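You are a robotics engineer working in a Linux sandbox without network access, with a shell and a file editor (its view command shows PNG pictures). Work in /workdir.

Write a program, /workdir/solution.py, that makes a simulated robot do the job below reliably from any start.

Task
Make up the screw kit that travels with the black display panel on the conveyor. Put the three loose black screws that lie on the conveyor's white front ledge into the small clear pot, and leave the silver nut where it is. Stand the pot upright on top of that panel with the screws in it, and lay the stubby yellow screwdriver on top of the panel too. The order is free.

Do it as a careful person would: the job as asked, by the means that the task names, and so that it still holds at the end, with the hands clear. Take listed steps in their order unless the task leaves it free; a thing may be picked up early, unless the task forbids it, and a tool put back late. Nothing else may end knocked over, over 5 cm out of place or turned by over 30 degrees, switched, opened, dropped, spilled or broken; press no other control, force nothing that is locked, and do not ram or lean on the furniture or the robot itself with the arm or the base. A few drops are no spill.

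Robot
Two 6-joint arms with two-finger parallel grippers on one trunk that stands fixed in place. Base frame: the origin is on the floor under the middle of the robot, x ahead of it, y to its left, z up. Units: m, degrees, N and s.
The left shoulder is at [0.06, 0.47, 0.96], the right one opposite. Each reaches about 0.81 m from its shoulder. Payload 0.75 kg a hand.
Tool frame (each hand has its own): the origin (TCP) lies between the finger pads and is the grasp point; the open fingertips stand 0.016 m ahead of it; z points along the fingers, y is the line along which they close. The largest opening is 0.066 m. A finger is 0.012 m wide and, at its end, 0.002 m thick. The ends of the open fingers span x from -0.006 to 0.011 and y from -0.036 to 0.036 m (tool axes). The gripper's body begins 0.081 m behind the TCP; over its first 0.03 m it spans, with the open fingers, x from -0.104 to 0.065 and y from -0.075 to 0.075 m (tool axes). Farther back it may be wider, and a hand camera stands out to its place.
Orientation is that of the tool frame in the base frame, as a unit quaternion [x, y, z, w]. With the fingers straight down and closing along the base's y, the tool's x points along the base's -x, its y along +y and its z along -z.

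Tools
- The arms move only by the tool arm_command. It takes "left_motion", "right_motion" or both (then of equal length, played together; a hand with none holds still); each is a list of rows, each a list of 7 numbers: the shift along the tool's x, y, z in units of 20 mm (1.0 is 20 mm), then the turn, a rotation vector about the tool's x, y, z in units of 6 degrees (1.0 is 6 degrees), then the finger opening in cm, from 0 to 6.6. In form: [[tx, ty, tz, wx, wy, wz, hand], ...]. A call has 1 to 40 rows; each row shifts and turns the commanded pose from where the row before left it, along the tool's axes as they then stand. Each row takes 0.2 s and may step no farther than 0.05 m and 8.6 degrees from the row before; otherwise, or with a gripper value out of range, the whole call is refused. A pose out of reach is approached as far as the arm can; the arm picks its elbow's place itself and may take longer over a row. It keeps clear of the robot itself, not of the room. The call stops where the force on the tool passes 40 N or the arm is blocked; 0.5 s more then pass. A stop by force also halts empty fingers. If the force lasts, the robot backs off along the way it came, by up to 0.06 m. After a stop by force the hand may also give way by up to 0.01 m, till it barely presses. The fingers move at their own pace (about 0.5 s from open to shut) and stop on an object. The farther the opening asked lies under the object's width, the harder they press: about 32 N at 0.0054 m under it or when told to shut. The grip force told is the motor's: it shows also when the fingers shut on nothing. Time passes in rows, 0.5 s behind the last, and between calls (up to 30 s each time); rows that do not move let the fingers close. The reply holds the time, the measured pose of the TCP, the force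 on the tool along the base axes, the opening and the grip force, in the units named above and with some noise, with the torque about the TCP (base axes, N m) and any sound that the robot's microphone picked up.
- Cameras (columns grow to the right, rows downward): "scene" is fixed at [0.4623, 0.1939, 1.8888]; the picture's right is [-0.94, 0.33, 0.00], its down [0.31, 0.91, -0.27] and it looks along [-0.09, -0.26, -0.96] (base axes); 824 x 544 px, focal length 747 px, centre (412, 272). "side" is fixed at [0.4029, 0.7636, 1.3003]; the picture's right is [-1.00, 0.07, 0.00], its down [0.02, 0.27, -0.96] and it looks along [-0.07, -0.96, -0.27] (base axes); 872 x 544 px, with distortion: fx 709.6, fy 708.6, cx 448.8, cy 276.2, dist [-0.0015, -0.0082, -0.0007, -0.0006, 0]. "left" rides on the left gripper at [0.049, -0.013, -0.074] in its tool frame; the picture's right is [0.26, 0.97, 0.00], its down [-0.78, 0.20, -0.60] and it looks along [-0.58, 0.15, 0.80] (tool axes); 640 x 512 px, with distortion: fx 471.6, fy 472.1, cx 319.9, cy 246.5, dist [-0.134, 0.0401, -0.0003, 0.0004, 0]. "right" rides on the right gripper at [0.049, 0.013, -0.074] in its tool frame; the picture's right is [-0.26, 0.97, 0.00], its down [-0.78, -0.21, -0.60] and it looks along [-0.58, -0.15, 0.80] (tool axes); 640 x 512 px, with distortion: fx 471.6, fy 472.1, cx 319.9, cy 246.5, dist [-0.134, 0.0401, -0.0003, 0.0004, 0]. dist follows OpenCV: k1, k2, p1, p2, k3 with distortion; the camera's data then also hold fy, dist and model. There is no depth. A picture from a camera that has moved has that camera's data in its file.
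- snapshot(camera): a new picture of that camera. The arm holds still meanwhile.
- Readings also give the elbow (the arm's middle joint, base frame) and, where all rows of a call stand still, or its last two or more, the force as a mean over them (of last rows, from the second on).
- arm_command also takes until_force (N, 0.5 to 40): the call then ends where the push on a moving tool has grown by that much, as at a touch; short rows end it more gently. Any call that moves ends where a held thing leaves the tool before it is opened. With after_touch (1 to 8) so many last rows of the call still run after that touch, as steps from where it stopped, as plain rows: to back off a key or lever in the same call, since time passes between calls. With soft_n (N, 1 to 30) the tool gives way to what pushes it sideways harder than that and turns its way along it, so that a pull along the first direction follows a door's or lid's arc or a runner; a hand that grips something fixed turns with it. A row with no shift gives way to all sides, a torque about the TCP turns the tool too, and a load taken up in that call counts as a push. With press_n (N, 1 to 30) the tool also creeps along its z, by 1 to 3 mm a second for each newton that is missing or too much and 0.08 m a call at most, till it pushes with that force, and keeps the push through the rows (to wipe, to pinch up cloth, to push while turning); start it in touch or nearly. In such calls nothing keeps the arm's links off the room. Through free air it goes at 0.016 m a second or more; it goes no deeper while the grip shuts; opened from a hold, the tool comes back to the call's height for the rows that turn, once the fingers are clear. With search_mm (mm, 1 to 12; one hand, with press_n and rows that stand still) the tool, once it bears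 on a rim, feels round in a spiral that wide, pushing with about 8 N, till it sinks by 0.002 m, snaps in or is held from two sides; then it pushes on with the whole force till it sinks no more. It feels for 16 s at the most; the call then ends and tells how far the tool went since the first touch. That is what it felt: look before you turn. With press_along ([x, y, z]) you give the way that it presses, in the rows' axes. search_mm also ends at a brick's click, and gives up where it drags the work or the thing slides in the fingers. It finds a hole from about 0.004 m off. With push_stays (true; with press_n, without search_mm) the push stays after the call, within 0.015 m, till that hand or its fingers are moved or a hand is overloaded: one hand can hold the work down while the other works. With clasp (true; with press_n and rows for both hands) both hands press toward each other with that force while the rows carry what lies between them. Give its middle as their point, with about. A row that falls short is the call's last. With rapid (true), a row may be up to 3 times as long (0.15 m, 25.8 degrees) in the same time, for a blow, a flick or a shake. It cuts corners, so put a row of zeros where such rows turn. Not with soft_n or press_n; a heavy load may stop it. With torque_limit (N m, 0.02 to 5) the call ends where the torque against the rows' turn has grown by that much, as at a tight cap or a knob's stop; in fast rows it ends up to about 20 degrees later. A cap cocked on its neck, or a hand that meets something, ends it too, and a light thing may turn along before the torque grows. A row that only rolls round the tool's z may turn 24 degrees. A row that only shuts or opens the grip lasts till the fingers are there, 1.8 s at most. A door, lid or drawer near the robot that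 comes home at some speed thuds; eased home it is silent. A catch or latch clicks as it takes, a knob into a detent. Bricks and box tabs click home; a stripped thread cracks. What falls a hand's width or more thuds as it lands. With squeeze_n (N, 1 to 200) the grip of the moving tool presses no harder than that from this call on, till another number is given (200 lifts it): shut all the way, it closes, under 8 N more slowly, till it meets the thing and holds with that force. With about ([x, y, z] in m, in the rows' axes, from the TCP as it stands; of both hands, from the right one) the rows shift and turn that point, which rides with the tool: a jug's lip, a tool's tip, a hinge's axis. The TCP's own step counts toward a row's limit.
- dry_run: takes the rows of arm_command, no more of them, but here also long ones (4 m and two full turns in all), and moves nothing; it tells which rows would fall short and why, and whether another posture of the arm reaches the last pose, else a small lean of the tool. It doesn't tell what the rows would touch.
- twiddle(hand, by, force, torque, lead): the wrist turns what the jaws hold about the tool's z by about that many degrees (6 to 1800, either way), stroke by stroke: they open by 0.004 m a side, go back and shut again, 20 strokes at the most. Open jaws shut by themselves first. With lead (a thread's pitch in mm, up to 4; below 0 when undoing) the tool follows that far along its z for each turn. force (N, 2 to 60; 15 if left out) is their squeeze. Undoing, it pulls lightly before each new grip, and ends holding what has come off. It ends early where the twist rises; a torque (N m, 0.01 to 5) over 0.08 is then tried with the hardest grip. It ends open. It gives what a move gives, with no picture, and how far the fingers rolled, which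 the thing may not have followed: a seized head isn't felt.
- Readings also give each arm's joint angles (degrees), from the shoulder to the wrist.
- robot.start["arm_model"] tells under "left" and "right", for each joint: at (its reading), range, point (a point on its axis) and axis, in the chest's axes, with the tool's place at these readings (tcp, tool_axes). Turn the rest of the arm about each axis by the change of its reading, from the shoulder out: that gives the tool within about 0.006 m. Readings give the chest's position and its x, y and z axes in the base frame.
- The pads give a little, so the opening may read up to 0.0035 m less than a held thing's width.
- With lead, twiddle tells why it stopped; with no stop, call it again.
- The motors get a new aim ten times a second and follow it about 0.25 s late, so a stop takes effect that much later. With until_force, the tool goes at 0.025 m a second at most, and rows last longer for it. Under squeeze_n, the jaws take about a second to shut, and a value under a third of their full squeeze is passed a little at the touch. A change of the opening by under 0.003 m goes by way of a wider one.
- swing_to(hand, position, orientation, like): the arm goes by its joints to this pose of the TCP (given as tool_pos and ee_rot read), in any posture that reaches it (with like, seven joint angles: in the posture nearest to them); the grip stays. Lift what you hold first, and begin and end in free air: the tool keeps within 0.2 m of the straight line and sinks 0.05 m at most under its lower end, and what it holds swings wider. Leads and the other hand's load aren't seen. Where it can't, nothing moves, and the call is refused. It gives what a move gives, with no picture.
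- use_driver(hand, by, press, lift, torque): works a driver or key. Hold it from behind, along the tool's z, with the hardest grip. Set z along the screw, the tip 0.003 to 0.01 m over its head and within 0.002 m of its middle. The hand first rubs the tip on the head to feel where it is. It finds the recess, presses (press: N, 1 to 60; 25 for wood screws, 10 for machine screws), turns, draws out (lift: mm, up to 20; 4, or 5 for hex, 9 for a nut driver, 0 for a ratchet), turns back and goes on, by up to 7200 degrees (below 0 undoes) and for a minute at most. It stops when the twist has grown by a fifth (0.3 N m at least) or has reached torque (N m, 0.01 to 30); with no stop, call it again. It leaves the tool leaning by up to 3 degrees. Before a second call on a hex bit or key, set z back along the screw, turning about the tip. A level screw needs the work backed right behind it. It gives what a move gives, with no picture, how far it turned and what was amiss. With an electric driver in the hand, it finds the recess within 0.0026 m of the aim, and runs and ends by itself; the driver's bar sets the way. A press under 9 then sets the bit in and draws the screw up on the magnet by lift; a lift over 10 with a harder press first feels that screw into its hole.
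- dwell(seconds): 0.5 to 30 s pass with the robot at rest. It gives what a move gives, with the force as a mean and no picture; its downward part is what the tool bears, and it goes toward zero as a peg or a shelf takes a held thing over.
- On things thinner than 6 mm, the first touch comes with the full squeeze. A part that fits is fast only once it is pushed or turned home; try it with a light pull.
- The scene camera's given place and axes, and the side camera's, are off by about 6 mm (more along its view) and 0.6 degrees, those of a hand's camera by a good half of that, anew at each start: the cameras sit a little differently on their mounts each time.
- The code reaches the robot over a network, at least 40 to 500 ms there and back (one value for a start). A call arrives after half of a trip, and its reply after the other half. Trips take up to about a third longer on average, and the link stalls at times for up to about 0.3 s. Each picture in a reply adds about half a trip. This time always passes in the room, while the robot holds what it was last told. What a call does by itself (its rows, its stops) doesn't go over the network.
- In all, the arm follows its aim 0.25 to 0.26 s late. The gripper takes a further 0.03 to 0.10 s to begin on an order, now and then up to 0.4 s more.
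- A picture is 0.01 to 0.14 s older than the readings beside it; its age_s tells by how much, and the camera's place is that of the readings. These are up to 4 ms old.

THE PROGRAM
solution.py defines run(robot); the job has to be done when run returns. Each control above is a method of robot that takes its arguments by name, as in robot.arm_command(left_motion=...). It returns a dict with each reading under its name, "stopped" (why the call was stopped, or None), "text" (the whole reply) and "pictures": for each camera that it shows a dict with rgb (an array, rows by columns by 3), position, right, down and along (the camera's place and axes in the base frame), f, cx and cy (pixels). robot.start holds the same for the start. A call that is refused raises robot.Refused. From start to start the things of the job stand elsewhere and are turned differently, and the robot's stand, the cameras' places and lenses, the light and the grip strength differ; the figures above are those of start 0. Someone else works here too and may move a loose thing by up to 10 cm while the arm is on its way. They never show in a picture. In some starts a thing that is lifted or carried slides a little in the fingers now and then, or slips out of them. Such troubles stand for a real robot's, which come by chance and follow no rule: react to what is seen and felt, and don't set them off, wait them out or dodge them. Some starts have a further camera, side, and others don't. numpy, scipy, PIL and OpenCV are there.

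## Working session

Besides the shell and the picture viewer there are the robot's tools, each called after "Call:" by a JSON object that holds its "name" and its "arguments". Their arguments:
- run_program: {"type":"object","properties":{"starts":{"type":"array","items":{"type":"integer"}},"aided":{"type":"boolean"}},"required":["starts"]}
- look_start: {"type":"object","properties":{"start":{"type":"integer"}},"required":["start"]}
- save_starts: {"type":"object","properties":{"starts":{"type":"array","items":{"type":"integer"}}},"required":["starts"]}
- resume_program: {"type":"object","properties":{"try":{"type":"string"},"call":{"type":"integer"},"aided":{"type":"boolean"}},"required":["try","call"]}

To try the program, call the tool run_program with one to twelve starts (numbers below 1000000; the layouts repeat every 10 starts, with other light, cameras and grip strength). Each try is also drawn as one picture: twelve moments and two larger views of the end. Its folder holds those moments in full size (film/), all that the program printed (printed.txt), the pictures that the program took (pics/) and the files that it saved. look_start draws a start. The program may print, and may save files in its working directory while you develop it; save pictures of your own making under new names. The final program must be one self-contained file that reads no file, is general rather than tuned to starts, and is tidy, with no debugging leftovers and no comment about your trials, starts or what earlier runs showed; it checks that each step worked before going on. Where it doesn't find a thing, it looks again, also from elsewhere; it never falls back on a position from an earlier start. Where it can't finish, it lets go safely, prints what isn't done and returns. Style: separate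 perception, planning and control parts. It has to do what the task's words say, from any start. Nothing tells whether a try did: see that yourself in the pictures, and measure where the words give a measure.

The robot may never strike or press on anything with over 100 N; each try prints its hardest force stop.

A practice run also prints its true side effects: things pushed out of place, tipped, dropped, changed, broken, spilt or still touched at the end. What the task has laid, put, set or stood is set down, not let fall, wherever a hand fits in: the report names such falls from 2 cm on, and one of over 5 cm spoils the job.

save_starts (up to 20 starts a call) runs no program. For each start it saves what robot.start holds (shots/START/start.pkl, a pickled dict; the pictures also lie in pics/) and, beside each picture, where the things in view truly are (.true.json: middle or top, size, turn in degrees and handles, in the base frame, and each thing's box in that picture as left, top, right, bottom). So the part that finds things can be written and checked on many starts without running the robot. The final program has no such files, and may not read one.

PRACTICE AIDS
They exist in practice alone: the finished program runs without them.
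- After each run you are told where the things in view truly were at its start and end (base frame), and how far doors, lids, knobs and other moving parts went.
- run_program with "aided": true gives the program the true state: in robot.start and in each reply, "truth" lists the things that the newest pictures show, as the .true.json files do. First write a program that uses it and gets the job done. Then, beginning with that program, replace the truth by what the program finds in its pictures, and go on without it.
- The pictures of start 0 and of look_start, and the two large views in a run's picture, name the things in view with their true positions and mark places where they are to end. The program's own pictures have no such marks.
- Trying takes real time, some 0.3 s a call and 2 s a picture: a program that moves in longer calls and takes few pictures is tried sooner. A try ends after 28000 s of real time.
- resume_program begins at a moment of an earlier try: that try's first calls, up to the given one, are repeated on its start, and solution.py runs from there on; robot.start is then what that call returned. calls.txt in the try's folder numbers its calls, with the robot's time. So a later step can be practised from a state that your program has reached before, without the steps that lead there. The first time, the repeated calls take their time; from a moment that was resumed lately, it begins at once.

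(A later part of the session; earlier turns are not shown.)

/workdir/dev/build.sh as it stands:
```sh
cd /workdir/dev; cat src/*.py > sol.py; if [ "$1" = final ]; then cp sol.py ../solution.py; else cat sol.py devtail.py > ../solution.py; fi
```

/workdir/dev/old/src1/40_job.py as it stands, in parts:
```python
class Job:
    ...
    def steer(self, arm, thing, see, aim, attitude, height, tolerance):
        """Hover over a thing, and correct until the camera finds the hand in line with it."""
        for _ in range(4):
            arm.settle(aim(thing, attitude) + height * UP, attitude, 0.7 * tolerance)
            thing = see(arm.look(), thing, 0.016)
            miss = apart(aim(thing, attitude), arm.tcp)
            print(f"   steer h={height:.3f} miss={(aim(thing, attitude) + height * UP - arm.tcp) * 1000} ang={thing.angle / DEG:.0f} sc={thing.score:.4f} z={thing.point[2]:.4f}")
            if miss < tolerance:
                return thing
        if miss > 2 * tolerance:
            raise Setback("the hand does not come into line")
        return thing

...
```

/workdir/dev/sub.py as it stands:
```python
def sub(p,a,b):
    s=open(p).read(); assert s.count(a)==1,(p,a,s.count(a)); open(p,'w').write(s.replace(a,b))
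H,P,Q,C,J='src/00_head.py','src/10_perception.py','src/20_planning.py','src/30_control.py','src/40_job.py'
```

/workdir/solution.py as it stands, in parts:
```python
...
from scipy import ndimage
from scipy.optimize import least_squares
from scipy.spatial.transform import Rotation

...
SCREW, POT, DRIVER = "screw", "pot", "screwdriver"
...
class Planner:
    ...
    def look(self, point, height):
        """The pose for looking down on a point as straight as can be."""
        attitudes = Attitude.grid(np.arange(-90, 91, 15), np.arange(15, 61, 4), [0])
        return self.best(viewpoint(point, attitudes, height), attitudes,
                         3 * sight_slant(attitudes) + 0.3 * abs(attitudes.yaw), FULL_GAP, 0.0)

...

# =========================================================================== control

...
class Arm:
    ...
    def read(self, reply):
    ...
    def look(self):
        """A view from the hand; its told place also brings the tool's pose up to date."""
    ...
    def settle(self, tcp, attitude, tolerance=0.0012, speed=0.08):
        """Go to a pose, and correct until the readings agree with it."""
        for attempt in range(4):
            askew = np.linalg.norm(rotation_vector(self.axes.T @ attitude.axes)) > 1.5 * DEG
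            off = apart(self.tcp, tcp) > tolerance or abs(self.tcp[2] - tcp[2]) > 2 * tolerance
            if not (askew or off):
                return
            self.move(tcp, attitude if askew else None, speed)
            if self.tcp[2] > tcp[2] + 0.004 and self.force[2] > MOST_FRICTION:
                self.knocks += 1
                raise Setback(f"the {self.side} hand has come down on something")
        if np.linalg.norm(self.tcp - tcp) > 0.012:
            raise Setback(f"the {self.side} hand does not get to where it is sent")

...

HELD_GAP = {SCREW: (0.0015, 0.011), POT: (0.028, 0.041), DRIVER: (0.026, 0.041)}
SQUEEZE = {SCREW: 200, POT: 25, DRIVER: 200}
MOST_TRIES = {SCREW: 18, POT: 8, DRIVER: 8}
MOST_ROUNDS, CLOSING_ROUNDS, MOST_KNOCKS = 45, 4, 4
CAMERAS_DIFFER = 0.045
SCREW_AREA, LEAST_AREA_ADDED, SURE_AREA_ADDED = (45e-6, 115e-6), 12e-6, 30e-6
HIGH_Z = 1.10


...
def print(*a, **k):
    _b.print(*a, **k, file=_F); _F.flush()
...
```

Call:
{"name": "run_program", "arguments": {"starts": [180,182], "aided": true}}

```text
start 180: the program ran to its end; ended at 783 s after 339 calls; force stops 0; side effects: none; picture: runs/030_start180/film.png
truly, at the start (base frame, m): black screw middle [0.373, -0.178, 0.903], turned -90.0 degrees; small pot middle [0.349, -0.094, 0.915], turned -158.0 degrees; black screw middle [0.373, -0.042, 0.903], turned -90.0 degrees; black screw middle [0.353, 0.032, 0.903], turned -90.0 degrees; display panel middle [0.562, -0.031, 1.011], turned -90.0 degrees; stubby screwdriver middle [0.357, 0.163, 0.916], turned -148.0 degrees; front panel screw middle [0.492, -0.076, 1.022], turned to 1440.0 degrees (shut 0.0, open 1440.0); conveyor roller middle [0.441, -0.2, 0.881], turned to 0.0 degrees (shut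 0.0, open 360.0); conveyor roller middle [0.441, -0.149, 0.881], turned to 0.0 degrees (shut 0.0, open 360.0); conveyor roller middle [0.441, 0.46, 0.881], turned to 0.0 degrees (shut 0.0, open 360.0); conveyor roller middle [0.441, 0.511, 0.881], turned to 0.0 degrees (shut 0.0, open 360.0); conveyor roller middle [0.441, -0.251, 0.881], turned to 0.0 degrees (shut 0.0, open 360.0); conveyor roller middle [0.441, 0.41, 0.881], turned to 0.0 degrees (shut 0.0, open 360.0); conveyor roller middle [0.441, -0.098, 0.881], turned to 0.0 degrees (shut 0.0, open 360.0); conveyor roller middle [0.441, 0.562, 0.881], turned to 0.0 degrees (shut 0.0, open 360.0); conveyor roller middle [0.441, 0.359, 0.881], turned to 0.0 degrees (shut 0.0, open 360.0)
truly, at the end (base frame, m): black screw middle [0.529, 0.029, 1.027], turned 103.0 degrees; small pot middle [0.526, 0.033, 1.035], turned -142.0 degrees; black screw middle [0.527, 0.03, 1.032], turned -99.0 degrees; black screw middle [0.524, 0.036, 1.027], turned -77.0 degrees; display panel middle [0.562, -0.031, 1.011], turned -90.0 degrees; stubby screwdriver middle [0.519, 0.134, 1.036], turned 163.0 degrees; conveyor roller middle [0.441, -0.454, 0.881], turned to 0.0 degrees (shut 0.0, open 360.0); conveyor roller middle [0.441, -0.505, 0.881], turned to 0.0 degrees (shut 0.0, open 360.0); conveyor roller middle [0.441, 0.46, 0.881], turned to 0.0 degrees (shut 0.0, open 360.0); conveyor roller middle [0.441, 0.511, 0.881], turned to 0.0 degrees (shut 0.0, open 360.0); conveyor roller middle [0.441, -0.403, 0.881], turned to 0.0 degrees (shut 0.0, open 360.0); conveyor roller middle [0.441, 0.41, 0.881], turned to 0.0 degrees (shut 0.0, open 360.0); conveyor roller middle [0.441, -0.556, 0.881], turned to -0.0 degrees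 (shut 0.0, open 360.0); conveyor roller middle [0.441, -0.352, 0.881], turned to 0.0 degrees (shut 0.0, open 360.0); steel nut middle [0.363, 0.27, 0.903], turned -90.0 degrees; conveyor roller middle [0.441, 0.359, 0.881], turned to 0.0 degrees (shut 0.0, open 360.0)
truly, parts that move: front panel screw turns from 0 (shut) to 1440 (open) degrees: 1440 at the start, 1440 to 1440 on the way, 1440 at the end; conveyor roller turns from 0 (shut) to 360 (open) degrees: 0 at the start, -0.4 to 0 on the way, -0.4 at the end; conveyor roller turns from 0 (shut) to 360 (open) degrees: 0 at the start, -0.4 to 0 on the way, -0.4 at the end; conveyor roller turns from 0 (shut) to 360 (open) degrees: 0 at the start, 0 to 0 on the way, 0 at the end; conveyor roller turns from 0 (shut) to 360 (open) degrees: 0 at the start, 0 to 0 on the way, 0 at the end; conveyor roller turns from 0 (shut) to 360 (open) degrees: 0 at the start, 0 to 0 on the way, 0 at the end; conveyor roller turns from 0 (shut) to 360 (open) degrees: 0 at the start, 0 to 0 on the way, 0 at the end; conveyor roller turns from 0 (shut) to 360 (open) degrees: 0 at the start, -0.4 to 0 on the way, -0.4 at the end
Setback: the screw is not seen where it was
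Setback: the screw is not seen where it was
Setback: the screw is not seen where it was
Setback: the screw is not seen where it was
Done: the pot with the screws and the screwdriver are on the panel

start 182: the program ran to its end; ended at 400 s after 238 calls; force stops 0; side effects: none; picture: runs/030_start182/film.png
truly, at the start (base frame, m): black screw middle [0.323, -0.078, 0.903], turned -90.0 degrees; small pot middle [0.332, -0.027, 0.915], turned -175.0 degrees; black screw middle [0.323, 0.058, 0.903], turned -90.0 degrees; black screw middle [0.303, 0.132, 0.903], turned -90.0 degrees; display panel middle [0.512, 0.069, 1.011], turned -90.0 degrees; stubby screwdriver middle [0.306, 0.263, 0.916], turned -148.0 degrees; front panel screw middle [0.442, 0.024, 1.022], turned to 1440.0 degrees (shut 0.0, open 1440.0); conveyor roller middle [0.391, -0.456, 0.881], turned to -0.0 degrees (shut 0.0, open 360.0); conveyor roller middle [0.391, -0.506, 0.881], turned to -0.0 degrees (shut 0.0, open 360.0); conveyor roller middle [0.391, -0.405, 0.881], turned to 0.0 degrees (shut 0.0, open 360.0); conveyor roller middle [0.391, -0.557, 0.881], turned to -0.0 degrees (shut 0.0, open 360.0); conveyor roller middle [0.391, 0.205, 0.881], turned to 0.0 degrees (shut 0.0, open 360.0); conveyor roller middle [0.391, 0.154, 0.881], turned to 0.0 degrees (shut 0.0, open 360.0); conveyor roller middle [0.391, 0.256, 0.881], turned to 0.0 degrees (shut 0.0, open 360.0); conveyor roller middle [0.391, -0.354, 0.881], turned to 0.0 degrees (shut 0.0, open 360.0); steel nut middle [0.313, 0.37, 0.903], turned -90.0 degrees
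truly, at the end (base frame, m): black screw middle [0.491, 0.132, 1.031], turned -78.0 degrees; small pot middle [0.493, 0.133, 1.035], turned -144.0 degrees; black screw middle [0.496, 0.128, 1.027], turned -77.0 degrees; black screw middle [0.491, 0.138, 1.028], turned -79.0 degrees; display panel middle [0.512, 0.069, 1.011], turned -90.0 degrees; stubby screwdriver middle [0.518, 0.217, 1.036], turned -179.0 degrees; steel nut middle [0.313, 0.37, 0.903], turned -90.0 degrees; conveyor roller middle [0.391, 0.459, 0.881], turned to 0.0 degrees (shut 0.0, open 360.0); conveyor roller middle [0.391, 0.51, 0.881], turned to 0.0 degrees (shut 0.0, open 360.0); conveyor roller middle [0.391, -0.456, 0.881], turned to -0.0 degrees (shut 0.0, open 360.0); conveyor roller middle [0.391, 0.408, 0.881], turned to 0.0 degrees (shut 0.0, open 360.0); conveyor roller middle [0.391, -0.506, 0.881], turned to -0.0 degrees (shut 0.0, open 360.0); conveyor roller middle [0.391, -0.405, 0.881], turned to 0.0 degrees (shut 0.0, open 360.0); conveyor roller middle [0.391, 0.56, 0.881], turned to 0.0 degrees (shut 0.0, open 360.0); conveyor roller middle [0.391, 0.357, 0.881], turned to 0.0 degrees (shut 0.0, open 360.0); conveyor roller middle [0.391, -0.354, 0.881], turned to 0.0 degrees (shut 0.0, open 360.0)
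truly, parts that move: front panel screw turns from 0 (shut) to 1440 (open) degrees: 1440 at the start, 1440 to 1440 on the way, 1440 at the end; conveyor roller turns from 0 (shut) to 360 (open) degrees: -0 at the start, -0 to -0 on the way, -0 at the end; conveyor roller turns from 0 (shut) to 360 (open) degrees: -0 at the start, -0 to -0 on the way, -0 at the end; conveyor roller turns from 0 (shut) to 360 (open) degrees: 0 at the start, 0 to 0 on the way, 0 at the end; conveyor roller turns from 0 (shut) to 360 (open) degrees: -0 at the start, -0 to -0 on the way, -0 at the end; conveyor roller turns from 0 (shut) to 360 (open) degrees: 0 at the start, -0.1 to 0 on the way, -0.1 at the end; conveyor roller turns from 0 (shut) to 360 (open) degrees: 0 at the start, -0.1 to 0 on the way, -0.1 at the end; conveyor roller turns from 0 (shut) to 360 (open) degrees: 0 at the start, 0 to 0 on the way, 0 at the end
Done: the pot with the screws and the screwdriver are on the panel
```

```bash
cd /workdir/dev; sh build.sh final; cd ..; wc -l solution.py; awk 'length>100' solution.py | wc -l; grep -n -i "open(\|pickle\|truth\|trial\|debug\|start [0-9]\|imwrite\|print(" solution.py; python3 -m pyflakes solution.py 2>&1 | head; python3 - <<'E'
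import ast,re,collections
src=open('/workdir/solution.py').read(); t=ast.parse(src)
names=set()
for n in ast.walk(t):
    if isinstance(n,(ast.FunctionDef,ast.ClassDef)): names.add(n.name)
    if isinstance(n,ast.Name) and isinstance(n.ctx,ast.Store): names.add(n.id)
    if isinstance(n,ast.alias): names.add(n.asname or n.name)
    if isinstance(n,ast.Attribute) and isinstance(n.ctx,ast.Store): names.add(n.attr)
print('used once:',[n for n in names if len(re.findall(r'\b'+re.escape(n)+r'\b',src))==1])
for f in ast.walk(t):
    if isinstance(f,ast.FunctionDef):
        st={n.id for n in ast.walk(f) if isinstance(n,ast.Name) and isinstance(n.ctx,ast.Store)}|{a.arg for a in f.args.args}
        ld={n.id for n in ast.walk(f) if isinstance(n,ast.Name) and isinstance(n.ctx,ast.Load)}
        u=st-ld-{'_','self'}
        if u: print(f.name,u)
E
```

```text
1473 solution.py
0
1463:                print(f"Setback: {setback}")
1468:        print("Not done: " + "; ".join(faults) if faults else
python3.13: No module named pyflakes
used once: ['least_squares']
settle {'attempt'}
```

```bash
cd /workdir/dev; python3 - <<'E'
from sub import *
sub(H,"from scipy.optimize import least_squares\n","")
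sub(C,'''        for attempt in range(4):
            askew''','''        for _ in range(4):
            askew''')
sub(C,"# =========================================================================== control","# ================================================================== control: one arm")
sub(J,'''HELD_GAP = {SCREW: (0.0015, 0.011), POT: (0.028, 0.041), DRIVER: (0.026, 0.041)}
SQUEEZE = {SCREW: 200, POT: 25, DRIVER: 200}
MOST_TRIES = {SCREW: 18, POT: 8, DRIVER: 8}
MOST_ROUNDS, CLOSING_ROUNDS, MOST_KNOCKS = 45, 4, 4
CAMERAS_DIFFER = 0.045
SCREW_AREA, LEAST_AREA_ADDED, SURE_AREA_ADDED = (45e-6, 115e-6), 12e-6, 30e-6
HIGH_Z = 1.10
''','''# ================================================================== control: the job

# The finger gaps that show a thing to be held, and the limit of the squeeze on it.
HELD_GAP = {SCREW: (0.0015, 0.011), POT: (0.028, 0.041), DRIVER: (0.026, 0.041)}
SQUEEZE = {SCREW: 200, POT: 25, DRIVER: 200}
# When to give up; the closing rounds only let go, clear the hands and look.
MOST_TRIES = {SCREW: 18, POT: 8, DRIVER: 8}
MOST_ROUNDS, CLOSING_ROUNDS, MOST_KNOCKS = 45, 4, 4
# How far apart two cameras may place the same thing.
CAMERAS_DIFFER = 0.045
# The area of the pot's floor that a screw covers, and what one adds when it lies on others.
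SCREW_AREA, LEAST_AREA_ADDED, SURE_AREA_ADDED = (45e-6, 115e-6), 12e-6, 30e-6
# The height at which an empty hand passes over the panel and what is on it.
HIGH_Z = 1.10
''')
E
sh build.sh final; cd ..; python3 -c "import solution; print('ok')"; rm -rf __pycache__; grep -n "^# ====" solution.py; md5sum solution.py
```

```text
ok
78:# ======================================================================== perception
495:# ========================================================================== planning
834:# ================================================================== control: one arm
1048:# ================================================================== control: the job
a289431e7119e8dd9ba66386678ab934  solution.py
```

Call:
{"name": "run_program", "arguments": {"starts": [189,190,191,192,193,194,195,196,197,198,300,306]}}

```text
start 189: the program ran to its end; ended at 388 s after 230 calls; force stops 0; side effects: none; picture: runs/031_start189/film.png
truly, at the start (base frame, m): black screw middle [0.323, -0.178, 0.903], turned -90.0 degrees; small pot middle [0.306, -0.095, 0.915], turned 26.0 degrees; black screw middle [0.323, -0.042, 0.903], turned -90.0 degrees; black screw middle [0.303, 0.032, 0.903], turned -90.0 degrees; display panel middle [0.512, -0.031, 1.011], turned -90.0 degrees; stubby screwdriver middle [0.283, 0.133, 0.916], turned -126.0 degrees; front panel screw middle [0.442, -0.076, 1.022], turned to 1440.0 degrees (shut 0.0, open 1440.0); conveyor roller middle [0.391, 0.105, 0.881], turned to 0.0 degrees (shut 0.0, open 360.0); conveyor roller middle [0.391, 0.054, 0.881], turned to 0.0 degrees (shut 0.0, open 360.0); conveyor roller middle [0.391, 0.156, 0.881], turned to 0.0 degrees (shut 0.0, open 360.0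); conveyor roller middle [0.391, -0.098, 0.881], turned to 0.0 degrees (shut 0.0, open 360.0); steel nut middle [0.313, 0.27, 0.903], turned -90.0 degrees; conveyor roller middle [0.391, -0.149, 0.881], turned to 0.0 degrees (shut 0.0, open 360.0); conveyor roller middle [0.391, -0.048, 0.881], turned to 0.0 degrees (shut 0.0, open 360.0); conveyor roller middle [0.391, 0.003, 0.881], turned to 0.0 degrees (shut 0.0, open 360.0); conveyor roller middle [0.391, 0.206, 0.881], turned to 0.0 degrees (shut 0.0, open 360.0)
truly, at the end (base frame, m): black screw middle [0.487, 0.052, 1.027], turned -50.0 degrees; small pot middle [0.49, 0.049, 1.035], turned 57.0 degrees; black screw middle [0.493, 0.044, 1.034], turned -66.0 degrees; black screw middle [0.489, 0.047, 1.031], turned 66.0 degrees; display panel middle [0.512, -0.031, 1.011], turned -90.0 degrees; stubby screwdriver middle [0.501, 0.136, 1.036], turned 178.0 degrees; conveyor roller middle [0.391, -0.454, 0.881], turned to 0.0 degrees (shut 0.0, open 360.0); conveyor roller middle [0.391, -0.505, 0.881], turned to 0.0 degrees (shut 0.0, open 360.0); conveyor roller middle [0.391, -0.403, 0.881], turned to 0.0 degrees (shut 0.0, open 360.0); conveyor roller middle [0.391, -0.556, 0.881], turned to -0.0 degrees (shut 0.0, open 360.0); conveyor roller middle [0.391, -0.352, 0.881], turned to 0.0 degrees (shut 0.0, open 360.0); steel nut middle [0.313, 0.27, 0.903], turned -90.0 degrees; conveyor roller middle [0.391, -0.606, 0.881], turned to -0.0 degrees (shut 0.0, open 360.0); conveyor roller middle [0.391, 0.308, 0.881], turned to 0.0 degrees (shut 0.0, open 360.0); conveyor roller middle [0.391, -0.657, 0.881], turned to -0.0 degrees (shut 0.0, open 360.0); conveyor roller middle [0.391, 0.257, 0.881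], turned to 0.0 degrees (shut 0.0, open 360.0)
truly, parts that move: front panel screw turns from 0 (shut) to 1440 (open) degrees: 1440 at the start, 1440 to 1440 on the way, 1440 at the end; conveyor roller turns from 0 (shut) to 360 (open) degrees: 0 at the start, -2 to 0 on the way, -2 at the end; conveyor roller turns from 0 (shut) to 360 (open) degrees: 0 at the start, -2 to 0 on the way, -2 at the end; conveyor roller turns from 0 (shut) to 360 (open) degrees: 0 at the start, 0 to 0 on the way, 0 at the end; conveyor roller turns from 0 (shut) to 360 (open) degrees: 0 at the start, -2 to 0 on the way, -2 at the end; conveyor roller turns from 0 (shut) to 360 (open) degrees: 0 at the start, -2 to 0 on the way, -2 at the end; conveyor roller turns from 0 (shut) to 360 (open) degrees: 0 at the start, -2 to 0 on the way, -2 at the end; conveyor roller turns from 0 (shut) to 360 (open) degrees: 0 at the start, -2 to 0 on the way, -2 at the end
Done: the pot with the screws and the screwdriver are on the panel

start 190: the program ran to its end; ended at 316 s after 204 calls; force stops 0; side effects: none; picture: runs/031_start190/film.png
truly, at the start (base frame, m): black screw middle [0.373, -0.178, 0.903], turned -90.0 degrees; small pot middle [0.349, -0.094, 0.915], turned -158.0 degrees; black screw middle [0.373, -0.042, 0.903], turned -90.0 degrees; black screw middle [0.353, 0.032, 0.903], turned -90.0 degrees; display panel middle [0.562, -0.031, 1.011], turned -90.0 degrees; stubby screwdriver middle [0.357, 0.163, 0.916], turned -148.0 degrees; front panel screw middle [0.492, -0.076, 1.022], turned to 1440.0 degrees (shut 0.0, open 1440.0); conveyor roller middle [0.441, -0.2, 0.881], turned to 0.0 degrees (shut 0.0, open 360.0); conveyor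 roller middle [0.441, -0.149, 0.881], turned to 0.0 degrees (shut 0.0, open 360.0); conveyor roller middle [0.441, -0.251, 0.881], turned to 0.0 degrees (shut 0.0, open 360.0); steel nut middle [0.363, 0.27, 0.903], turned -90.0 degrees; conveyor roller middle [0.441, -0.098, 0.881], turned to 0.0 degrees (shut 0.0, open 360.0); conveyor roller middle [0.441, 0.105, 0.881], turned to 0.0 degrees (shut 0.0, open 360.0); conveyor roller middle [0.441, 0.054, 0.881], turned to 0.0 degrees (shut 0.0, open 360.0); conveyor roller middle [0.441, 0.156, 0.881], turned to 0.0 degrees (shut 0.0, open 360.0); conveyor roller middle [0.441, -0.302, 0.881], turned to 0.0 degrees (shut 0.0, open 360.0)
truly, at the end (base frame, m): black screw middle [0.547, 0.052, 1.027], turned -72.0 degrees; small pot middle [0.55, 0.052, 1.035], turned -144.0 degrees; black screw middle [0.555, 0.046, 1.033], turned 76.0 degrees; black screw middle [0.552, 0.051, 1.031], turned -128.0 degrees; display panel middle [0.562, -0.031, 1.011], turned -90.0 degrees; stubby screwdriver middle [0.53, 0.139, 1.036], turned 172.0 degrees; conveyor roller middle [0.441, -0.454, 0.881], turned to 0.0 degrees (shut 0.0, open 360.0); conveyor roller middle [0.441, -0.505, 0.881], turned to 0.0 degrees (shut 0.0, open 360.0); conveyor roller middle [0.441, -0.403, 0.881], turned to 0.0 degrees (shut 0.0, open 360.0); conveyor roller middle [0.441, -0.556, 0.881], turned to -0.0 degrees (shut 0.0, open 360.0); steel nut middle [0.363, 0.27, 0.903], turned -90.0 degrees; conveyor roller middle [0.441, -0.352, 0.881], turned to 0.0 degrees (shut 0.0, open 360.0); conveyor roller middle [0.441, -0.302, 0.881], turned to 0.0 degrees (shut 0.0, open 360.0); start button middle [0.269, 0.76, 0.896], slid to -0.0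 (shut 0.0, open 0.003); conveyor roller middle [0.441, 0.257, 0.881], turned to 0.0 degrees (shut 0.0, open 360.0); stop button middle [0.269, 0.788, 0.896], slid to -0.0 (shut 0.0, open 0.003)
truly, parts that move: front panel screw turns from 0 (shut) to 1440 (open) degrees: 1440 at the start, 1440 to 1440 on the way, 1440 at the end; conveyor roller turns from 0 (shut) to 360 (open) degrees: 0 at the start, -0.4 to 0 on the way, -0.4 at the end; conveyor roller turns from 0 (shut) to 360 (open) degrees: 0 at the start, -0.4 to 0 on the way, -0.4 at the end; conveyor roller turns from 0 (shut) to 360 (open) degrees: 0 at the start, 0 to 0 on the way, 0 at the end; conveyor roller turns from 0 (shut) to 360 (open) degrees: 0 at the start, -0.4 to 0 on the way, -0.4 at the end; conveyor roller turns from 0 (shut) to 360 (open) degrees: 0 at the start, -0.4 to 0 on the way, -0.4 at the end; conveyor roller turns from 0 (shut) to 360 (open) degrees: 0 at the start, -0.4 to 0 on the way, -0.4 at the end; conveyor roller turns from 0 (shut) to 360 (open) degrees: 0 at the start, 0 to 0 on the way, 0 at the end
Done: the pot with the screws and the screwdriver are on the panel

start 191: the program ran to its end; ended at 278 s after 182 calls; force stops 0; side effects: none; picture: runs/031_start191/film.png
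truly, at the start (base frame, m): black screw middle [0.323, -0.128, 0.903], turned -90.0 degrees; small pot middle [0.321, -0.043, 0.915], turned -31.0 degrees; black screw middle [0.323, 0.008, 0.903], turned -90.0 degrees; black screw middle [0.303, 0.082, 0.903], turned -90.0 degrees; display panel middle [0.512, 0.019, 1.011], turned -90.0 degrees; stubby screwdriver middle [0.31, 0.206, 0.916], turned 14.0 degrees; front panel screw middle [0.442, -0.026, 1.022], turned to 1440.0 degrees (shut 0.0, open 1440.0); conveyor roller middle [0.391, -0.455, 0.881], turned to 0.0 degrees (shut 0.0, open 360.0); conveyor roller middle [0.391, -0.506, 0.881], turned to -0.0 degrees (shut 0.0, open 360.0); conveyor roller middle [0.391, -0.404, 0.881], turned to 0.0 degrees (shut 0.0, open 360.0); conveyor roller middle [0.391, -0.556, 0.881], turned to -0.0 degrees (shut 0.0, open 360.0); conveyor roller middle [0.391, 0.104, 0.881], turned to 0.0 degrees (shut 0.0, open 360.0); conveyor roller middle [0.391, -0.353, 0.881], turned to 0.0 degrees (shut 0.0, open 360.0); conveyor roller middle [0.391, 0.053, 0.881], turned to 0.0 degrees (shut 0.0, open 360.0); conveyor roller middle [0.391, 0.155, 0.881], turned to 0.0 degrees (shut 0.0, open 360.0); conveyor roller middle [0.391, -0.607, 0.881], turned to -0.0 degrees (shut 0.0, open 360.0)
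truly, at the end (base frame, m): black screw middle [0.495, 0.094, 1.027], turned 140.0 degrees; small pot middle [0.491, 0.097, 1.035], turned 1.0 degrees; black screw middle [0.489, 0.099, 1.032], turned 22.0 degrees; black screw middle [0.491, 0.099, 1.027], turned 141.0 degrees; display panel middle [0.512, 0.019, 1.011], turned -90.0 degrees; stubby screwdriver middle [0.496, 0.176, 1.036], turned 0.0 degrees; steel nut middle [0.313, 0.32, 0.903], turned -90.0 degrees; conveyor roller middle [0.391, 0.46, 0.881], turned to 0.0 degrees (shut 0.0, open 360.0); conveyor roller middle [0.391, -0.455, 0.881], turned to 0.0 degrees (shut 0.0, open 360.0); conveyor roller middle [0.391, -0.506, 0.881], turned to -0.0 degrees (shut 0.0, open 360.0); conveyor roller middle [0.391, 0.409, 0.881], turned to 0.0 degrees (shut 0.0, open 360.0); conveyor roller middle [0.391, -0.404, 0.881], turned to 0.0 degrees (shut 0.0, open 360.0); conveyor roller middle [0.391, -0.556, 0.881], turned to -0.0 degrees (shut 0.0, open 360.0); conveyor roller middle [0.391, 0.358, 0.881], turned to 0.0 degrees (shut 0.0, open 360.0); conveyor roller middle [0.391, -0.353, 0.881], turned to 0.0 degrees (shut 0.0, open 360.0); conveyor roller middle [0.391, -0.607, 0.881], turned to -0.0 degrees (shut 0.0, open 360.0)
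truly, parts that move: front panel screw turns from 0 (shut) to 1440 (open) degrees: 1440 at the start, 1440 to 1440 on the way, 1440 at the end; conveyor roller turns from 0 (shut) to 360 (open) degrees: 0 at the start, 0 to 0 on the way, 0 at the end; conveyor roller turns from 0 (shut) to 360 (open) degrees: -0 at the start, -0 to -0 on the way, -0 at the end; conveyor roller turns from 0 (shut) to 360 (open) degrees: 0 at the start, 0 to 0 on the way, 0 at the end; conveyor roller turns from 0 (shut) to 360 (open) degrees: -0 at the start, -0 to -0 on the way, -0 at the end; conveyor roller turns from 0 (shut) to 360 (open) degrees: 0 at the start, 0 to 0 on the way, -0 at the end; conveyor roller turns from 0 (shut) to 360 (open) degrees: 0 at the start, 0 to 0 on the way, 0 at the end; conveyor roller turns from 0 (shut) to 360 (open) degrees: 0 at the start, 0 to 0 on the way, -0 at the end
Done: the pot with the screws and the screwdriver are on the panel

start 192: the program ran to its end; ended at 314 s after 199 calls; force stops 0; side effects: none; picture: runs/031_start192/film.png
truly, at the start (base frame, m): black screw middle [0.323, -0.078, 0.903], turned -90.0 degrees; small pot middle [0.332, -0.027, 0.915], turned -175.0 degrees; black screw middle [0.323, 0.058, 0.903], turned -90.0 degrees; black screw middle [0.303, 0.132, 0.903], turned -90.0 degrees; display panel middle [0.512, 0.069, 1.011], turned -90.0 degrees; stubby screwdriver middle [0.306, 0.263, 0.916], turned -148.0 degrees; front panel screw middle [0.442, 0.024, 1.022], turned to 1440.0 degrees (shut 0.0, open 1440.0); conveyor roller middle [0.391, -0.456, 0.881], turned to -0.0 degrees (shut 0.0, open 360.0); conveyor roller middle [0.391, -0.506, 0.881], turned to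 -0.0 degrees (shut 0.0, open 360.0); conveyor roller middle [0.391, -0.405, 0.881], turned to 0.0 degrees (shut 0.0, open 360.0); conveyor roller middle [0.391, -0.557, 0.881], turned to -0.0 degrees (shut 0.0, open 360.0); conveyor roller middle [0.391, 0.205, 0.881], turned to 0.0 degrees (shut 0.0, open 360.0); conveyor roller middle [0.391, 0.154, 0.881], turned to 0.0 degrees (shut 0.0, open 360.0); conveyor roller middle [0.391, 0.256, 0.881], turned to 0.0 degrees (shut 0.0, open 360.0); conveyor roller middle [0.391, -0.354, 0.881], turned to 0.0 degrees (shut 0.0, open 360.0); steel nut middle [0.313, 0.37, 0.903], turned -90.0 degrees
truly, at the end (base frame, m): black screw middle [0.492, 0.142, 1.034], turned 132.0 degrees; small pot middle [0.49, 0.147, 1.035], turned -145.0 degrees; black screw middle [0.481, 0.145, 1.035], turned -151.0 degrees; black screw middle [0.494, 0.151, 1.028], turned -115.0 degrees; display panel middle [0.512, 0.069, 1.011], turned -90.0 degrees; stubby screwdriver middle [0.494, 0.236, 1.029], turned 14.0 degrees; steel nut middle [0.313, 0.37, 0.903], turned -90.0 degrees; conveyor roller middle [0.391, -0.456, 0.881], turned to -0.0 degrees (shut 0.0, open 360.0); conveyor roller middle [0.391, -0.506, 0.881], turned to -0.0 degrees (shut 0.0, open 360.0); conveyor roller middle [0.391, 0.459, 0.881], turned to 0.0 degrees (shut 0.0, open 360.0); conveyor roller middle [0.391, 0.51, 0.881], turned to 0.0 degrees (shut 0.0, open 360.0); conveyor roller middle [0.391, -0.405, 0.881], turned to 0.0 degrees (shut 0.0, open 360.0); conveyor roller middle [0.391, 0.408, 0.881], turned to 0.0 degrees (shut 0.0, open 360.0); conveyor roller middle [0.391, 0.56, 0.881], turned to 0.0 degrees (shut 0.0, open 360.0); conveyor roller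 middle [0.391, -0.354, 0.881], turned to 0.0 degrees (shut 0.0, open 360.0); conveyor roller middle [0.391, 0.357, 0.881], turned to 0.0 degrees (shut 0.0, open 360.0)
truly, parts that move: front panel screw turns from 0 (shut) to 1440 (open) degrees: 1440 at the start, 1440 to 1440 on the way, 1440 at the end; conveyor roller turns from 0 (shut) to 360 (open) degrees: -0 at the start, -0 to -0 on the way, -0 at the end; conveyor roller turns from 0 (shut) to 360 (open) degrees: -0 at the start, -0 to -0 on the way, -0 at the end; conveyor roller turns from 0 (shut) to 360 (open) degrees: 0 at the start, 0 to 0 on the way, 0 at the end; conveyor roller turns from 0 (shut) to 360 (open) degrees: -0 at the start, -0 to -0 on the way, -0 at the end; conveyor roller turns from 0 (shut) to 360 (open) degrees: 0 at the start, 0 to 0 on the way, -0 at the end; conveyor roller turns from 0 (shut) to 360 (open) degrees: 0 at the start, 0 to 0 on the way, -0 at the end; conveyor roller turns from 0 (shut) to 360 (open) degrees: 0 at the start, 0 to 0 on the way, 0 at the end
Setback: the left arm was stopped in row 7 (left hand): the held thing left the tool; the commanded pose is now the measured one
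Done: the pot with the screws and the screwdriver are on the panel

start 193: the program ran to its end; ended at 310 s after 187 calls; force stops 0; side effects: none; picture: runs/031_start193/film.png
truly, at the start (base frame, m): black screw middle [0.323, -0.128, 0.903], turned -90.0 degrees; small pot middle [0.305, -0.071, 0.915], turned -46.0 degrees; black screw middle [0.323, 0.008, 0.903], turned -90.0 degrees; black screw middle [0.303, 0.082, 0.903], turned -90.0 degrees; display panel middle [0.512, 0.019, 1.011], turned -90.0 degrees; stubby screwdriver middle [0.314, 0.254, 0.916], turned -155.0 degrees; front panel screw middle [0.442, -0.026, 1.022], turned to 1440.0 degrees (shut 0.0, open 1440.0); conveyor roller middle [0.391, -0.099, 0.881], turned to 0.0 degrees (shut 0.0, open 360.0); conveyor roller middle [0.391, -0.048, 0.881], turned to 0.0 degrees (shut 0.0, open 360.0); conveyor roller middle [0.391, -0.15, 0.881], turned to 0.0 degrees (shut 0.0, open 360.0); conveyor roller middle [0.391, 0.104, 0.881], turned to 0.0 degrees (shut 0.0, open 360.0); conveyor roller middle [0.391, 0.155, 0.881], turned to 0.0 degrees (shut 0.0, open 360.0); conveyor roller middle [0.391, 0.002, 0.881], turned to 0.0 degrees (shut 0.0, open 360.0); conveyor roller middle [0.391, 0.053, 0.881], turned to 0.0 degrees (shut 0.0, open 360.0); conveyor roller middle [0.391, -0.201, 0.881], turned to 0.0 degrees (shut 0.0, open 360.0); conveyor roller middle [0.391, 0.206, 0.881], turned to 0.0 degrees (shut 0.0, open 360.0)
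truly, at the end (base frame, m): black screw middle [0.492, 0.098, 1.034], turned -143.0 degrees; small pot middle [0.491, 0.094, 1.035], turned -16.0 degrees; black screw middle [0.489, 0.096, 1.028], turned -59.0 degrees; black screw middle [0.494, 0.095, 1.03], turned -74.0 degrees; display panel middle [0.512, 0.019, 1.011], turned -90.0 degrees; stubby screwdriver middle [0.493, 0.183, 1.036], turned 170.0 degrees; steel nut middle [0.313, 0.32, 0.903], turned -90.0 degrees; conveyor roller middle [0.391, -0.455, 0.881], turned to 0.0 degrees (shut 0.0, open 360.0); conveyor roller middle [0.391, -0.506, 0.881], turned to -0.0 degrees (shut 0.0, open 360.0); conveyor roller middle [0.391, 0.46, 0.881], turned to 0.0 degrees (shut 0.0, open 360.0); conveyor roller middle [0.391, -0.404, 0.881], turned to 0.0 degrees (shut 0.0, open 360.0); conveyor roller middle [0.391, 0.51, 0.881], turned to 0.0 degrees (shut 0.0, open 360.0); conveyor roller middle [0.391, 0.409, 0.881], turned to 0.0 degrees (shut 0.0, open 360.0); conveyor roller middle [0.391, -0.556, 0.881], turned to -0.0 degrees (shut 0.0, open 360.0); conveyor roller middle [0.391, 0.561, 0.881], turned to 0.0 degrees (shut 0.0, open 360.0); conveyor roller middle [0.391, -0.353, 0.881], turned to 0.0 degrees (shut 0.0, open 360.0)
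truly, parts that move: front panel screw turns from 0 (shut) to 1440 (open) degrees: 1440 at the start, 1440 to 1440 on the way, 1440 at the end; conveyor roller turns from 0 (shut) to 360 (open) degrees: 0 at the start, 0 to 0 on the way, 0 at the end; conveyor roller turns from 0 (shut) to 360 (open) degrees: 0 at the start, 0 to 0 on the way, 0 at the end; conveyor roller turns from 0 (shut) to 360 (open) degrees: 0 at the start, 0 to 0 on the way, 0 at the end; conveyor roller turns from 0 (shut) to 360 (open) degrees: 0 at the start, 0 to 0 on the way, 0 at the end; conveyor roller turns from 0 (shut) to 360 (open) degrees: 0 at the start, 0 to 0 on the way, 0 at the end; conveyor roller turns from 0 (shut) to 360 (open) degrees: 0 at the start, 0 to 0 on the way, 0 at the end; conveyor roller turns from 0 (shut) to 360 (open) degrees: 0 at the start, 0 to 0 on the way, 0 at the end
Done: the pot with the screws and the screwdriver are on the panel

start 194: the program ran to its end; ended at 358 s after 209 calls; force stops 0; side effects: none; picture: runs/031_start194/film.png
truly, at the start (base frame, m): black screw middle [0.323, -0.128, 0.903], turned -90.0 degrees; small pot middle [0.329, -0.034, 0.915], turned -95.0 degrees; black screw middle [0.323, 0.008, 0.903], turned -90.0 degrees; black screw middle [0.303, 0.082, 0.903], turned -90.0 degrees; display panel middle [0.512, 0.019, 1.011], turned -90.0 degrees; stubby screwdriver middle [0.305, 0.159, 0.916], turned 145.0 degrees; front panel screw middle [0.442, -0.026, 1.022], turned to 1440.0 degrees (shut 0.0, open 1440.0); conveyor roller middle [0.391, -0.455, 0.881], turned to 0.0 degrees (shut 0.0, open 360.0); conveyor roller middle [0.391, -0.506, 0.881], turned to -0.0 degrees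 (shut 0.0, open 360.0); conveyor roller middle [0.391, -0.404, 0.881], turned to 0.0 degrees (shut 0.0, open 360.0); conveyor roller middle [0.391, -0.556, 0.881], turned to -0.0 degrees (shut 0.0, open 360.0); conveyor roller middle [0.391, -0.353, 0.881], turned to 0.0 degrees (shut 0.0, open 360.0); conveyor roller middle [0.391, 0.104, 0.881], turned to 0.0 degrees (shut 0.0, open 360.0); conveyor roller middle [0.391, 0.155, 0.881], turned to 0.0 degrees (shut 0.0, open 360.0); conveyor roller middle [0.391, -0.607, 0.881], turned to -0.0 degrees (shut 0.0, open 360.0); conveyor roller middle [0.391, 0.053, 0.881], turned to 0.0 degrees (shut 0.0, open 360.0)
truly, at the end (base frame, m): black screw middle [0.49, 0.105, 1.027], turned -71.0 degrees; small pot middle [0.491, 0.101, 1.035], turned -64.0 degrees; black screw middle [0.49, 0.105, 1.034], turned -27.0 degrees; black screw middle [0.494, 0.099, 1.03], turned -91.0 degrees; display panel middle [0.512, 0.019, 1.011], turned -90.0 degrees; stubby screwdriver middle [0.508, 0.186, 1.036], turned 174.0 degrees; steel nut middle [0.313, 0.32, 0.903], turned -90.0 degrees; conveyor roller middle [0.391, 0.46, 0.881], turned to 0.0 degrees (shut 0.0, open 360.0); conveyor roller middle [0.391, 0.51, 0.881], turned to 0.0 degrees (shut 0.0, open 360.0); conveyor roller middle [0.391, -0.455, 0.881], turned to 0.0 degrees (shut 0.0, open 360.0); conveyor roller middle [0.391, -0.506, 0.881], turned to -0.0 degrees (shut 0.0, open 360.0); conveyor roller middle [0.391, 0.409, 0.881], turned to 0.0 degrees (shut 0.0, open 360.0); conveyor roller middle [0.391, -0.404, 0.881], turned to 0.0 degrees (shut 0.0, open 360.0); conveyor roller middle [0.391, 0.561, 0.881], turned to 0.0 degrees (shut 0.0, open 360.0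); conveyor roller middle [0.391, -0.556, 0.881], turned to -0.0 degrees (shut 0.0, open 360.0); conveyor roller middle [0.391, 0.358, 0.881], turned to 0.0 degrees (shut 0.0, open 360.0)
truly, parts that move: front panel screw turns from 0 (shut) to 1440 (open) degrees: 1440 at the start, 1440 to 1440 on the way, 1440 at the end; conveyor roller turns from 0 (shut) to 360 (open) degrees: 0 at the start, 0 to 0 on the way, 0 at the end; conveyor roller turns from 0 (shut) to 360 (open) degrees: -0 at the start, -0 to -0 on the way, -0 at the end; conveyor roller turns from 0 (shut) to 360 (open) degrees: 0 at the start, 0 to 0 on the way, 0 at the end; conveyor roller turns from 0 (shut) to 360 (open) degrees: -0 at the start, -0 to -0 on the way, -0 at the end; conveyor roller turns from 0 (shut) to 360 (open) degrees: 0 at the start, 0 to 0 on the way, 0 at the end; conveyor roller turns from 0 (shut) to 360 (open) degrees: 0 at the start, -0.1 to 0 on the way, -0.1 at the end; conveyor roller turns from 0 (shut) to 360 (open) degrees: 0 at the start, -0.1 to 0 on the way, -0.1 at the end
Setback: the left arm was stopped in row 4 (left hand): the held thing left the tool; the commanded pose is now the measured one
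Setback: the left arm was stopped in row 4 (left hand): the held thing left the tool; the commanded pose is now the measured one
Done: the pot with the screws and the screwdriver are on the panel

start 195: the program ran to its end; ended at 342 s after 191 calls; force stops 0; side effects: none; picture: runs/031_start195/film.png
truly, at the start (base frame, m): black screw middle [0.373, -0.078, 0.903], turned -90.0 degrees; small pot middle [0.363, 0.006, 0.915], turned 40.0 degrees; black screw middle [0.373, 0.058, 0.903], turned -90.0 degrees; black screw middle [0.353, 0.132, 0.903], turned -90.0 degrees; display panel middle [0.562, 0.069, 1.011], turned -90.0 degrees; stubby screwdriver middle [0.339, 0.258, 0.916], turned -151.0 degrees; conveyor roller middle [0.441, -0.456, 0.881], turned to -0.0 degrees (shut 0.0, open 360.0); conveyor roller middle [0.441, -0.506, 0.881], turned to -0.0 degrees (shut 0.0, open 360.0); conveyor roller middle [0.441, -0.405, 0.881], turned to 0.0 degrees (shut 0.0, open 360.0); conveyor roller middle [0.441, -0.557, 0.881], turned to -0.0 degrees (shut 0.0, open 360.0); steel nut middle [0.363, 0.37, 0.903], turned -90.0 degrees; front panel screw middle [0.492, 0.024, 1.022], turned to 1440.0 degrees (shut 0.0, open 1440.0); conveyor roller middle [0.441, -0.354, 0.881], turned to 0.0 degrees (shut 0.0, open 360.0); conveyor roller middle [0.441, 0.205, 0.881], turned to 0.0 degrees (shut 0.0, open 360.0); conveyor roller middle [0.441, 0.256, 0.881], turned to 0.0 degrees (shut 0.0, open 360.0); conveyor roller middle [0.441, -0.608, 0.881], turned to -0.0 degrees (shut 0.0, open 360.0)
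truly, at the end (base frame, m): black screw middle [0.541, 0.136, 1.027], turned -44.0 degrees; small pot middle [0.543, 0.131, 1.035], turned 45.0 degrees; black screw middle [0.547, 0.136, 1.032], turned 53.0 degrees; black screw middle [0.547, 0.13, 1.027], turned 143.0 degrees; display panel middle [0.562, 0.069, 1.011], turned -90.0 degrees; stubby screwdriver middle [0.542, 0.228, 1.036], turned -169.0 degrees; steel nut middle [0.363, 0.37, 0.903], turned -90.0 degrees; conveyor roller middle [0.441, -0.456, 0.881], turned to -0.0 degrees (shut 0.0, open 360.0); conveyor roller middle [0.441, -0.506, 0.881], turned to -0.0 degrees (shut 0.0, open 360.0); conveyor roller middle [0.441, 0.459, 0.881], turned to 0.0 degrees (shut 0.0, open 360.0); conveyor roller middle [0.441, 0.51, 0.881], turned to 0.0 degrees (shut 0.0, open 360.0); conveyor roller middle [0.441, -0.405, 0.881], turned to 0.0 degrees (shut 0.0, open 360.0); conveyor roller middle [0.441, 0.408, 0.881], turned to 0.0 degrees (shut 0.0, open 360.0); conveyor roller middle [0.441, -0.557, 0.881], turned to -0.0 degrees (shut 0.0, open 360.0); conveyor roller middle [0.441, 0.56, 0.881], turned to 0.0 degrees (shut 0.0, open 360.0); conveyor roller middle [0.441, -0.354, 0.881], turned to 0.0 degrees (shut 0.0, open 360.0)
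truly, parts that move: conveyor roller turns from 0 (shut) to 360 (open) degrees: -0 at the start, -0 to -0 on the way, -0 at the end; conveyor roller turns from 0 (shut) to 360 (open) degrees: -0 at the start, -0 to -0 on the way, -0 at the end; conveyor roller turns from 0 (shut) to 360 (open) degrees: 0 at the start, 0 to 0 on the way, 0 at the end; conveyor roller turns from 0 (shut) to 360 (open) degrees: -0 at the start, -0 to -0 on the way, -0 at the end; front panel screw turns from 0 (shut) to 1440 (open) degrees: 1440 at the start, 1440 to 1440 on the way, 1440 at the end; conveyor roller turns from 0 (shut) to 360 (open) degrees: 0 at the start, 0 to 0 on the way, 0 at the end; conveyor roller turns from 0 (shut) to 360 (open) degrees: 0 at the start, -0.4 to 0 on the way, -0.4 at the end; conveyor roller turns from 0 (shut) to 360 (open) degrees: 0 at the start, 0 to 0 on the way, 0 at the end
Done: the pot with the screws and the screwdriver are on the panel

start 196: the program ran to its end; ended at 307 s after 207 calls; force stops 0; side effects: none; picture: runs/031_start196/film.png
truly, at the start (base frame, m): black screw middle [0.373, -0.178, 0.903], turned -90.0 degrees; small pot middle [0.374, -0.108, 0.915], turned -23.0 degrees; black screw middle [0.373, -0.042, 0.903], turned -90.0 degrees; black screw middle [0.353, 0.032, 0.903], turned -90.0 degrees; display panel middle [0.562, -0.031, 1.011], turned -90.0 degrees; stubby screwdriver middle [0.354, 0.101, 0.916], turned 138.0 degrees; front panel screw middle [0.492, -0.076, 1.022], turned to 1440.0 degrees (shut 0.0, open 1440.0); conveyor roller middle [0.441, 0.46, 0.881], turned to 0.0 degrees (shut 0.0, open 360.0); conveyor roller middle [0.441, 0.511, 0.881], turned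 to 0.0 degrees (shut 0.0, open 360.0); conveyor roller middle [0.441, 0.41, 0.881], turned to 0.0 degrees (shut 0.0, open 360.0); conveyor roller middle [0.441, 0.562, 0.881], turned to 0.0 degrees (shut 0.0, open 360.0); steel nut middle [0.363, 0.27, 0.903], turned -90.0 degrees; conveyor roller middle [0.441, 0.359, 0.881], turned to 0.0 degrees (shut 0.0, open 360.0); conveyor roller middle [0.441, -0.098, 0.881], turned to 0.0 degrees (shut 0.0, open 360.0); conveyor roller middle [0.441, -0.149, 0.881], turned to 0.0 degrees (shut 0.0, open 360.0); conveyor roller middle [0.441, -0.048, 0.881], turned to 0.0 degrees (shut 0.0, open 360.0)
truly, at the end (base frame, m): black screw middle [0.547, 0.054, 1.027], turned -174.0 degrees; small pot middle [0.543, 0.055, 1.035], turned -5.0 degrees; black screw middle [0.543, 0.051, 1.032], turned -93.0 degrees; black screw middle [0.542, 0.059, 1.03], turned -94.0 degrees; display panel middle [0.562, -0.031, 1.011], turned -90.0 degrees; stubby screwdriver middle [0.541, 0.142, 1.036], turned 169.0 degrees; conveyor roller middle [0.441, -0.454, 0.881], turned to 0.0 degrees (shut 0.0, open 360.0); conveyor roller middle [0.441, -0.505, 0.881], turned to 0.0 degrees (shut 0.0, open 360.0); conveyor roller middle [0.441, -0.403, 0.881], turned to 0.0 degrees (shut 0.0, open 360.0); conveyor roller middle [0.441, 0.41, 0.881], turned to 0.0 degrees (shut 0.0, open 360.0); conveyor roller middle [0.441, -0.556, 0.881], turned to -0.0 degrees (shut 0.0, open 360.0); steel nut middle [0.363, 0.27, 0.903], turned -90.0 degrees; conveyor roller middle [0.441, -0.352, 0.881], turned to 0.0 degrees (shut 0.0, open 360.0); conveyor roller middle [0.441, 0.359, 0.881], turned to 0.0 degrees (shut 0.0, open 360.0); conveyor roller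 middle [0.441, -0.606, 0.881], turned to -0.0 degrees (shut 0.0, open 360.0); conveyor roller middle [0.441, -0.302, 0.881], turned to 0.0 degrees (shut 0.0, open 360.0)
truly, parts that move: front panel screw turns from 0 (shut) to 1440 (open) degrees: 1440 at the start, 1440 to 1440 on the way, 1440 at the end; conveyor roller turns from 0 (shut) to 360 (open) degrees: 0 at the start, 0 to 0 on the way, 0 at the end; conveyor roller turns from 0 (shut) to 360 (open) degrees: 0 at the start, 0 to 0 on the way, 0 at the end; conveyor roller turns from 0 (shut) to 360 (open) degrees: 0 at the start, 0 to 0 on the way, 0 at the end; conveyor roller turns from 0 (shut) to 360 (open) degrees: 0 at the start, 0 to 0 on the way, 0 at the end; conveyor roller turns from 0 (shut) to 360 (open) degrees: 0 at the start, 0 to 0 on the way, 0 at the end; conveyor roller turns from 0 (shut) to 360 (open) degrees: 0 at the start, -0.5 to 0 on the way, -0.5 at the end; conveyor roller turns from 0 (shut) to 360 (open) degrees: 0 at the start, -0.5 to 0 on the way, -0.5 at the end
Done: the pot with the screws and the screwdriver are on the panel

start 197: the program ran to its end; ended at 276 s after 181 calls; force stops 0; side effects: none; picture: runs/031_start197/film.png
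truly, at the start (base frame, m): black screw middle [0.323, -0.128, 0.903], turned -90.0 degrees; small pot middle [0.301, -0.051, 0.915], turned 133.0 degrees; black screw middle [0.323, 0.008, 0.903], turned -90.0 degrees; black screw middle [0.303, 0.082, 0.903], turned -90.0 degrees; display panel middle [0.512, 0.019, 1.011], turned -90.0 degrees; stubby screwdriver middle [0.295, 0.247, 0.916], turned 48.0 degrees; front panel screw middle [0.442, -0.026, 1.022], turned to 1440.0 degrees (shut 0.0, open 1440.0); conveyor roller middle [0.391, -0.099, 0.881], turned to 0.0 degrees (shut 0.0, open 360.0); conveyor roller middle [0.391, 0.155, 0.881], turned to 0.0 degrees (shut 0.0, open 360.0); conveyor roller middle [0.391, -0.15, 0.881], turned to 0.0 degrees (shut 0.0, open 360.0); conveyor roller middle [0.391, 0.104, 0.881], turned to 0.0 degrees (shut 0.0, open 360.0); conveyor roller middle [0.391, 0.206, 0.881], turned to 0.0 degrees (shut 0.0, open 360.0); conveyor roller middle [0.391, -0.048, 0.881], turned to 0.0 degrees (shut 0.0, open 360.0); conveyor roller middle [0.391, -0.201, 0.881], turned to 0.0 degrees (shut 0.0, open 360.0); conveyor roller middle [0.391, 0.053, 0.881], turned to 0.0 degrees (shut 0.0, open 360.0); steel nut middle [0.313, 0.32, 0.903], turned -90.0 degrees
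truly, at the end (base frame, m): black screw middle [0.487, 0.099, 1.032], turned -52.0 degrees; small pot middle [0.493, 0.096, 1.035], turned -155.0 degrees; black screw middle [0.491, 0.094, 1.027], turned -44.0 degrees; black screw middle [0.495, 0.096, 1.031], turned -90.0 degrees; display panel middle [0.512, 0.019, 1.011], turned -90.0 degrees; stubby screwdriver middle [0.501, 0.183, 1.036], turned 3.0 degrees; steel nut middle [0.313, 0.32, 0.903], turned -90.0 degrees; conveyor roller middle [0.391, -0.455, 0.881], turned to 0.0 degrees (shut 0.0, open 360.0); conveyor roller middle [0.391, -0.506, 0.881], turned to -0.0 degrees (shut 0.0, open 360.0); conveyor roller middle [0.391, -0.404, 0.881], turned to 0.0 degrees (shut 0.0, open 360.0); conveyor roller middle [0.391, 0.409, 0.881], turned to 0.0 degrees (shut 0.0, open 360.0); conveyor roller middle [0.391, -0.556, 0.881], turned to -0.0 degrees (shut 0.0, open 360.0); conveyor roller middle [0.391, -0.353, 0.881], turned to 0.0 degrees (shut 0.0, open 360.0); conveyor roller middle [0.391, 0.358, 0.881], turned to 0.0 degrees (shut 0.0, open 360.0); conveyor roller middle [0.391, -0.607, 0.881], turned to -0.0 degrees (shut 0.0, open 360.0); conveyor roller middle [0.391, -0.302, 0.881], turned to 0.0 degrees (shut 0.0, open 360.0)
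truly, parts that move: front panel screw turns from 0 (shut) to 1440 (open) degrees: 1440 at the start, 1440 to 1440 on the way, 1440 at the end; conveyor roller turns from 0 (shut) to 360 (open) degrees: 0 at the start, -0.7 to 0 on the way, -0.7 at the end; conveyor roller turns from 0 (shut) to 360 (open) degrees: 0 at the start, -0.7 to 0 on the way, -0.7 at the end; conveyor roller turns from 0 (shut) to 360 (open) degrees: 0 at the start, 0 to 0 on the way, 0 at the end; conveyor roller turns from 0 (shut) to 360 (open) degrees: 0 at the start, -0.7 to 0 on the way, -0.7 at the end; conveyor roller turns from 0 (shut) to 360 (open) degrees: 0 at the start, 0 to 0 on the way, 0 at the end; conveyor roller turns from 0 (shut) to 360 (open) degrees: 0 at the start, -0.7 to 0 on the way, -0.7 at the end; conveyor roller turns from 0 (shut) to 360 (open) degrees: 0 at the start, 0 to 0 on the way, 0 at the end
Done: the pot with the screws and the screwdriver are on the panel

start 198: the program ran to its end; ended at 283 s after 185 calls; force stops 0; side effects: none; picture: runs/031_start198/film.png
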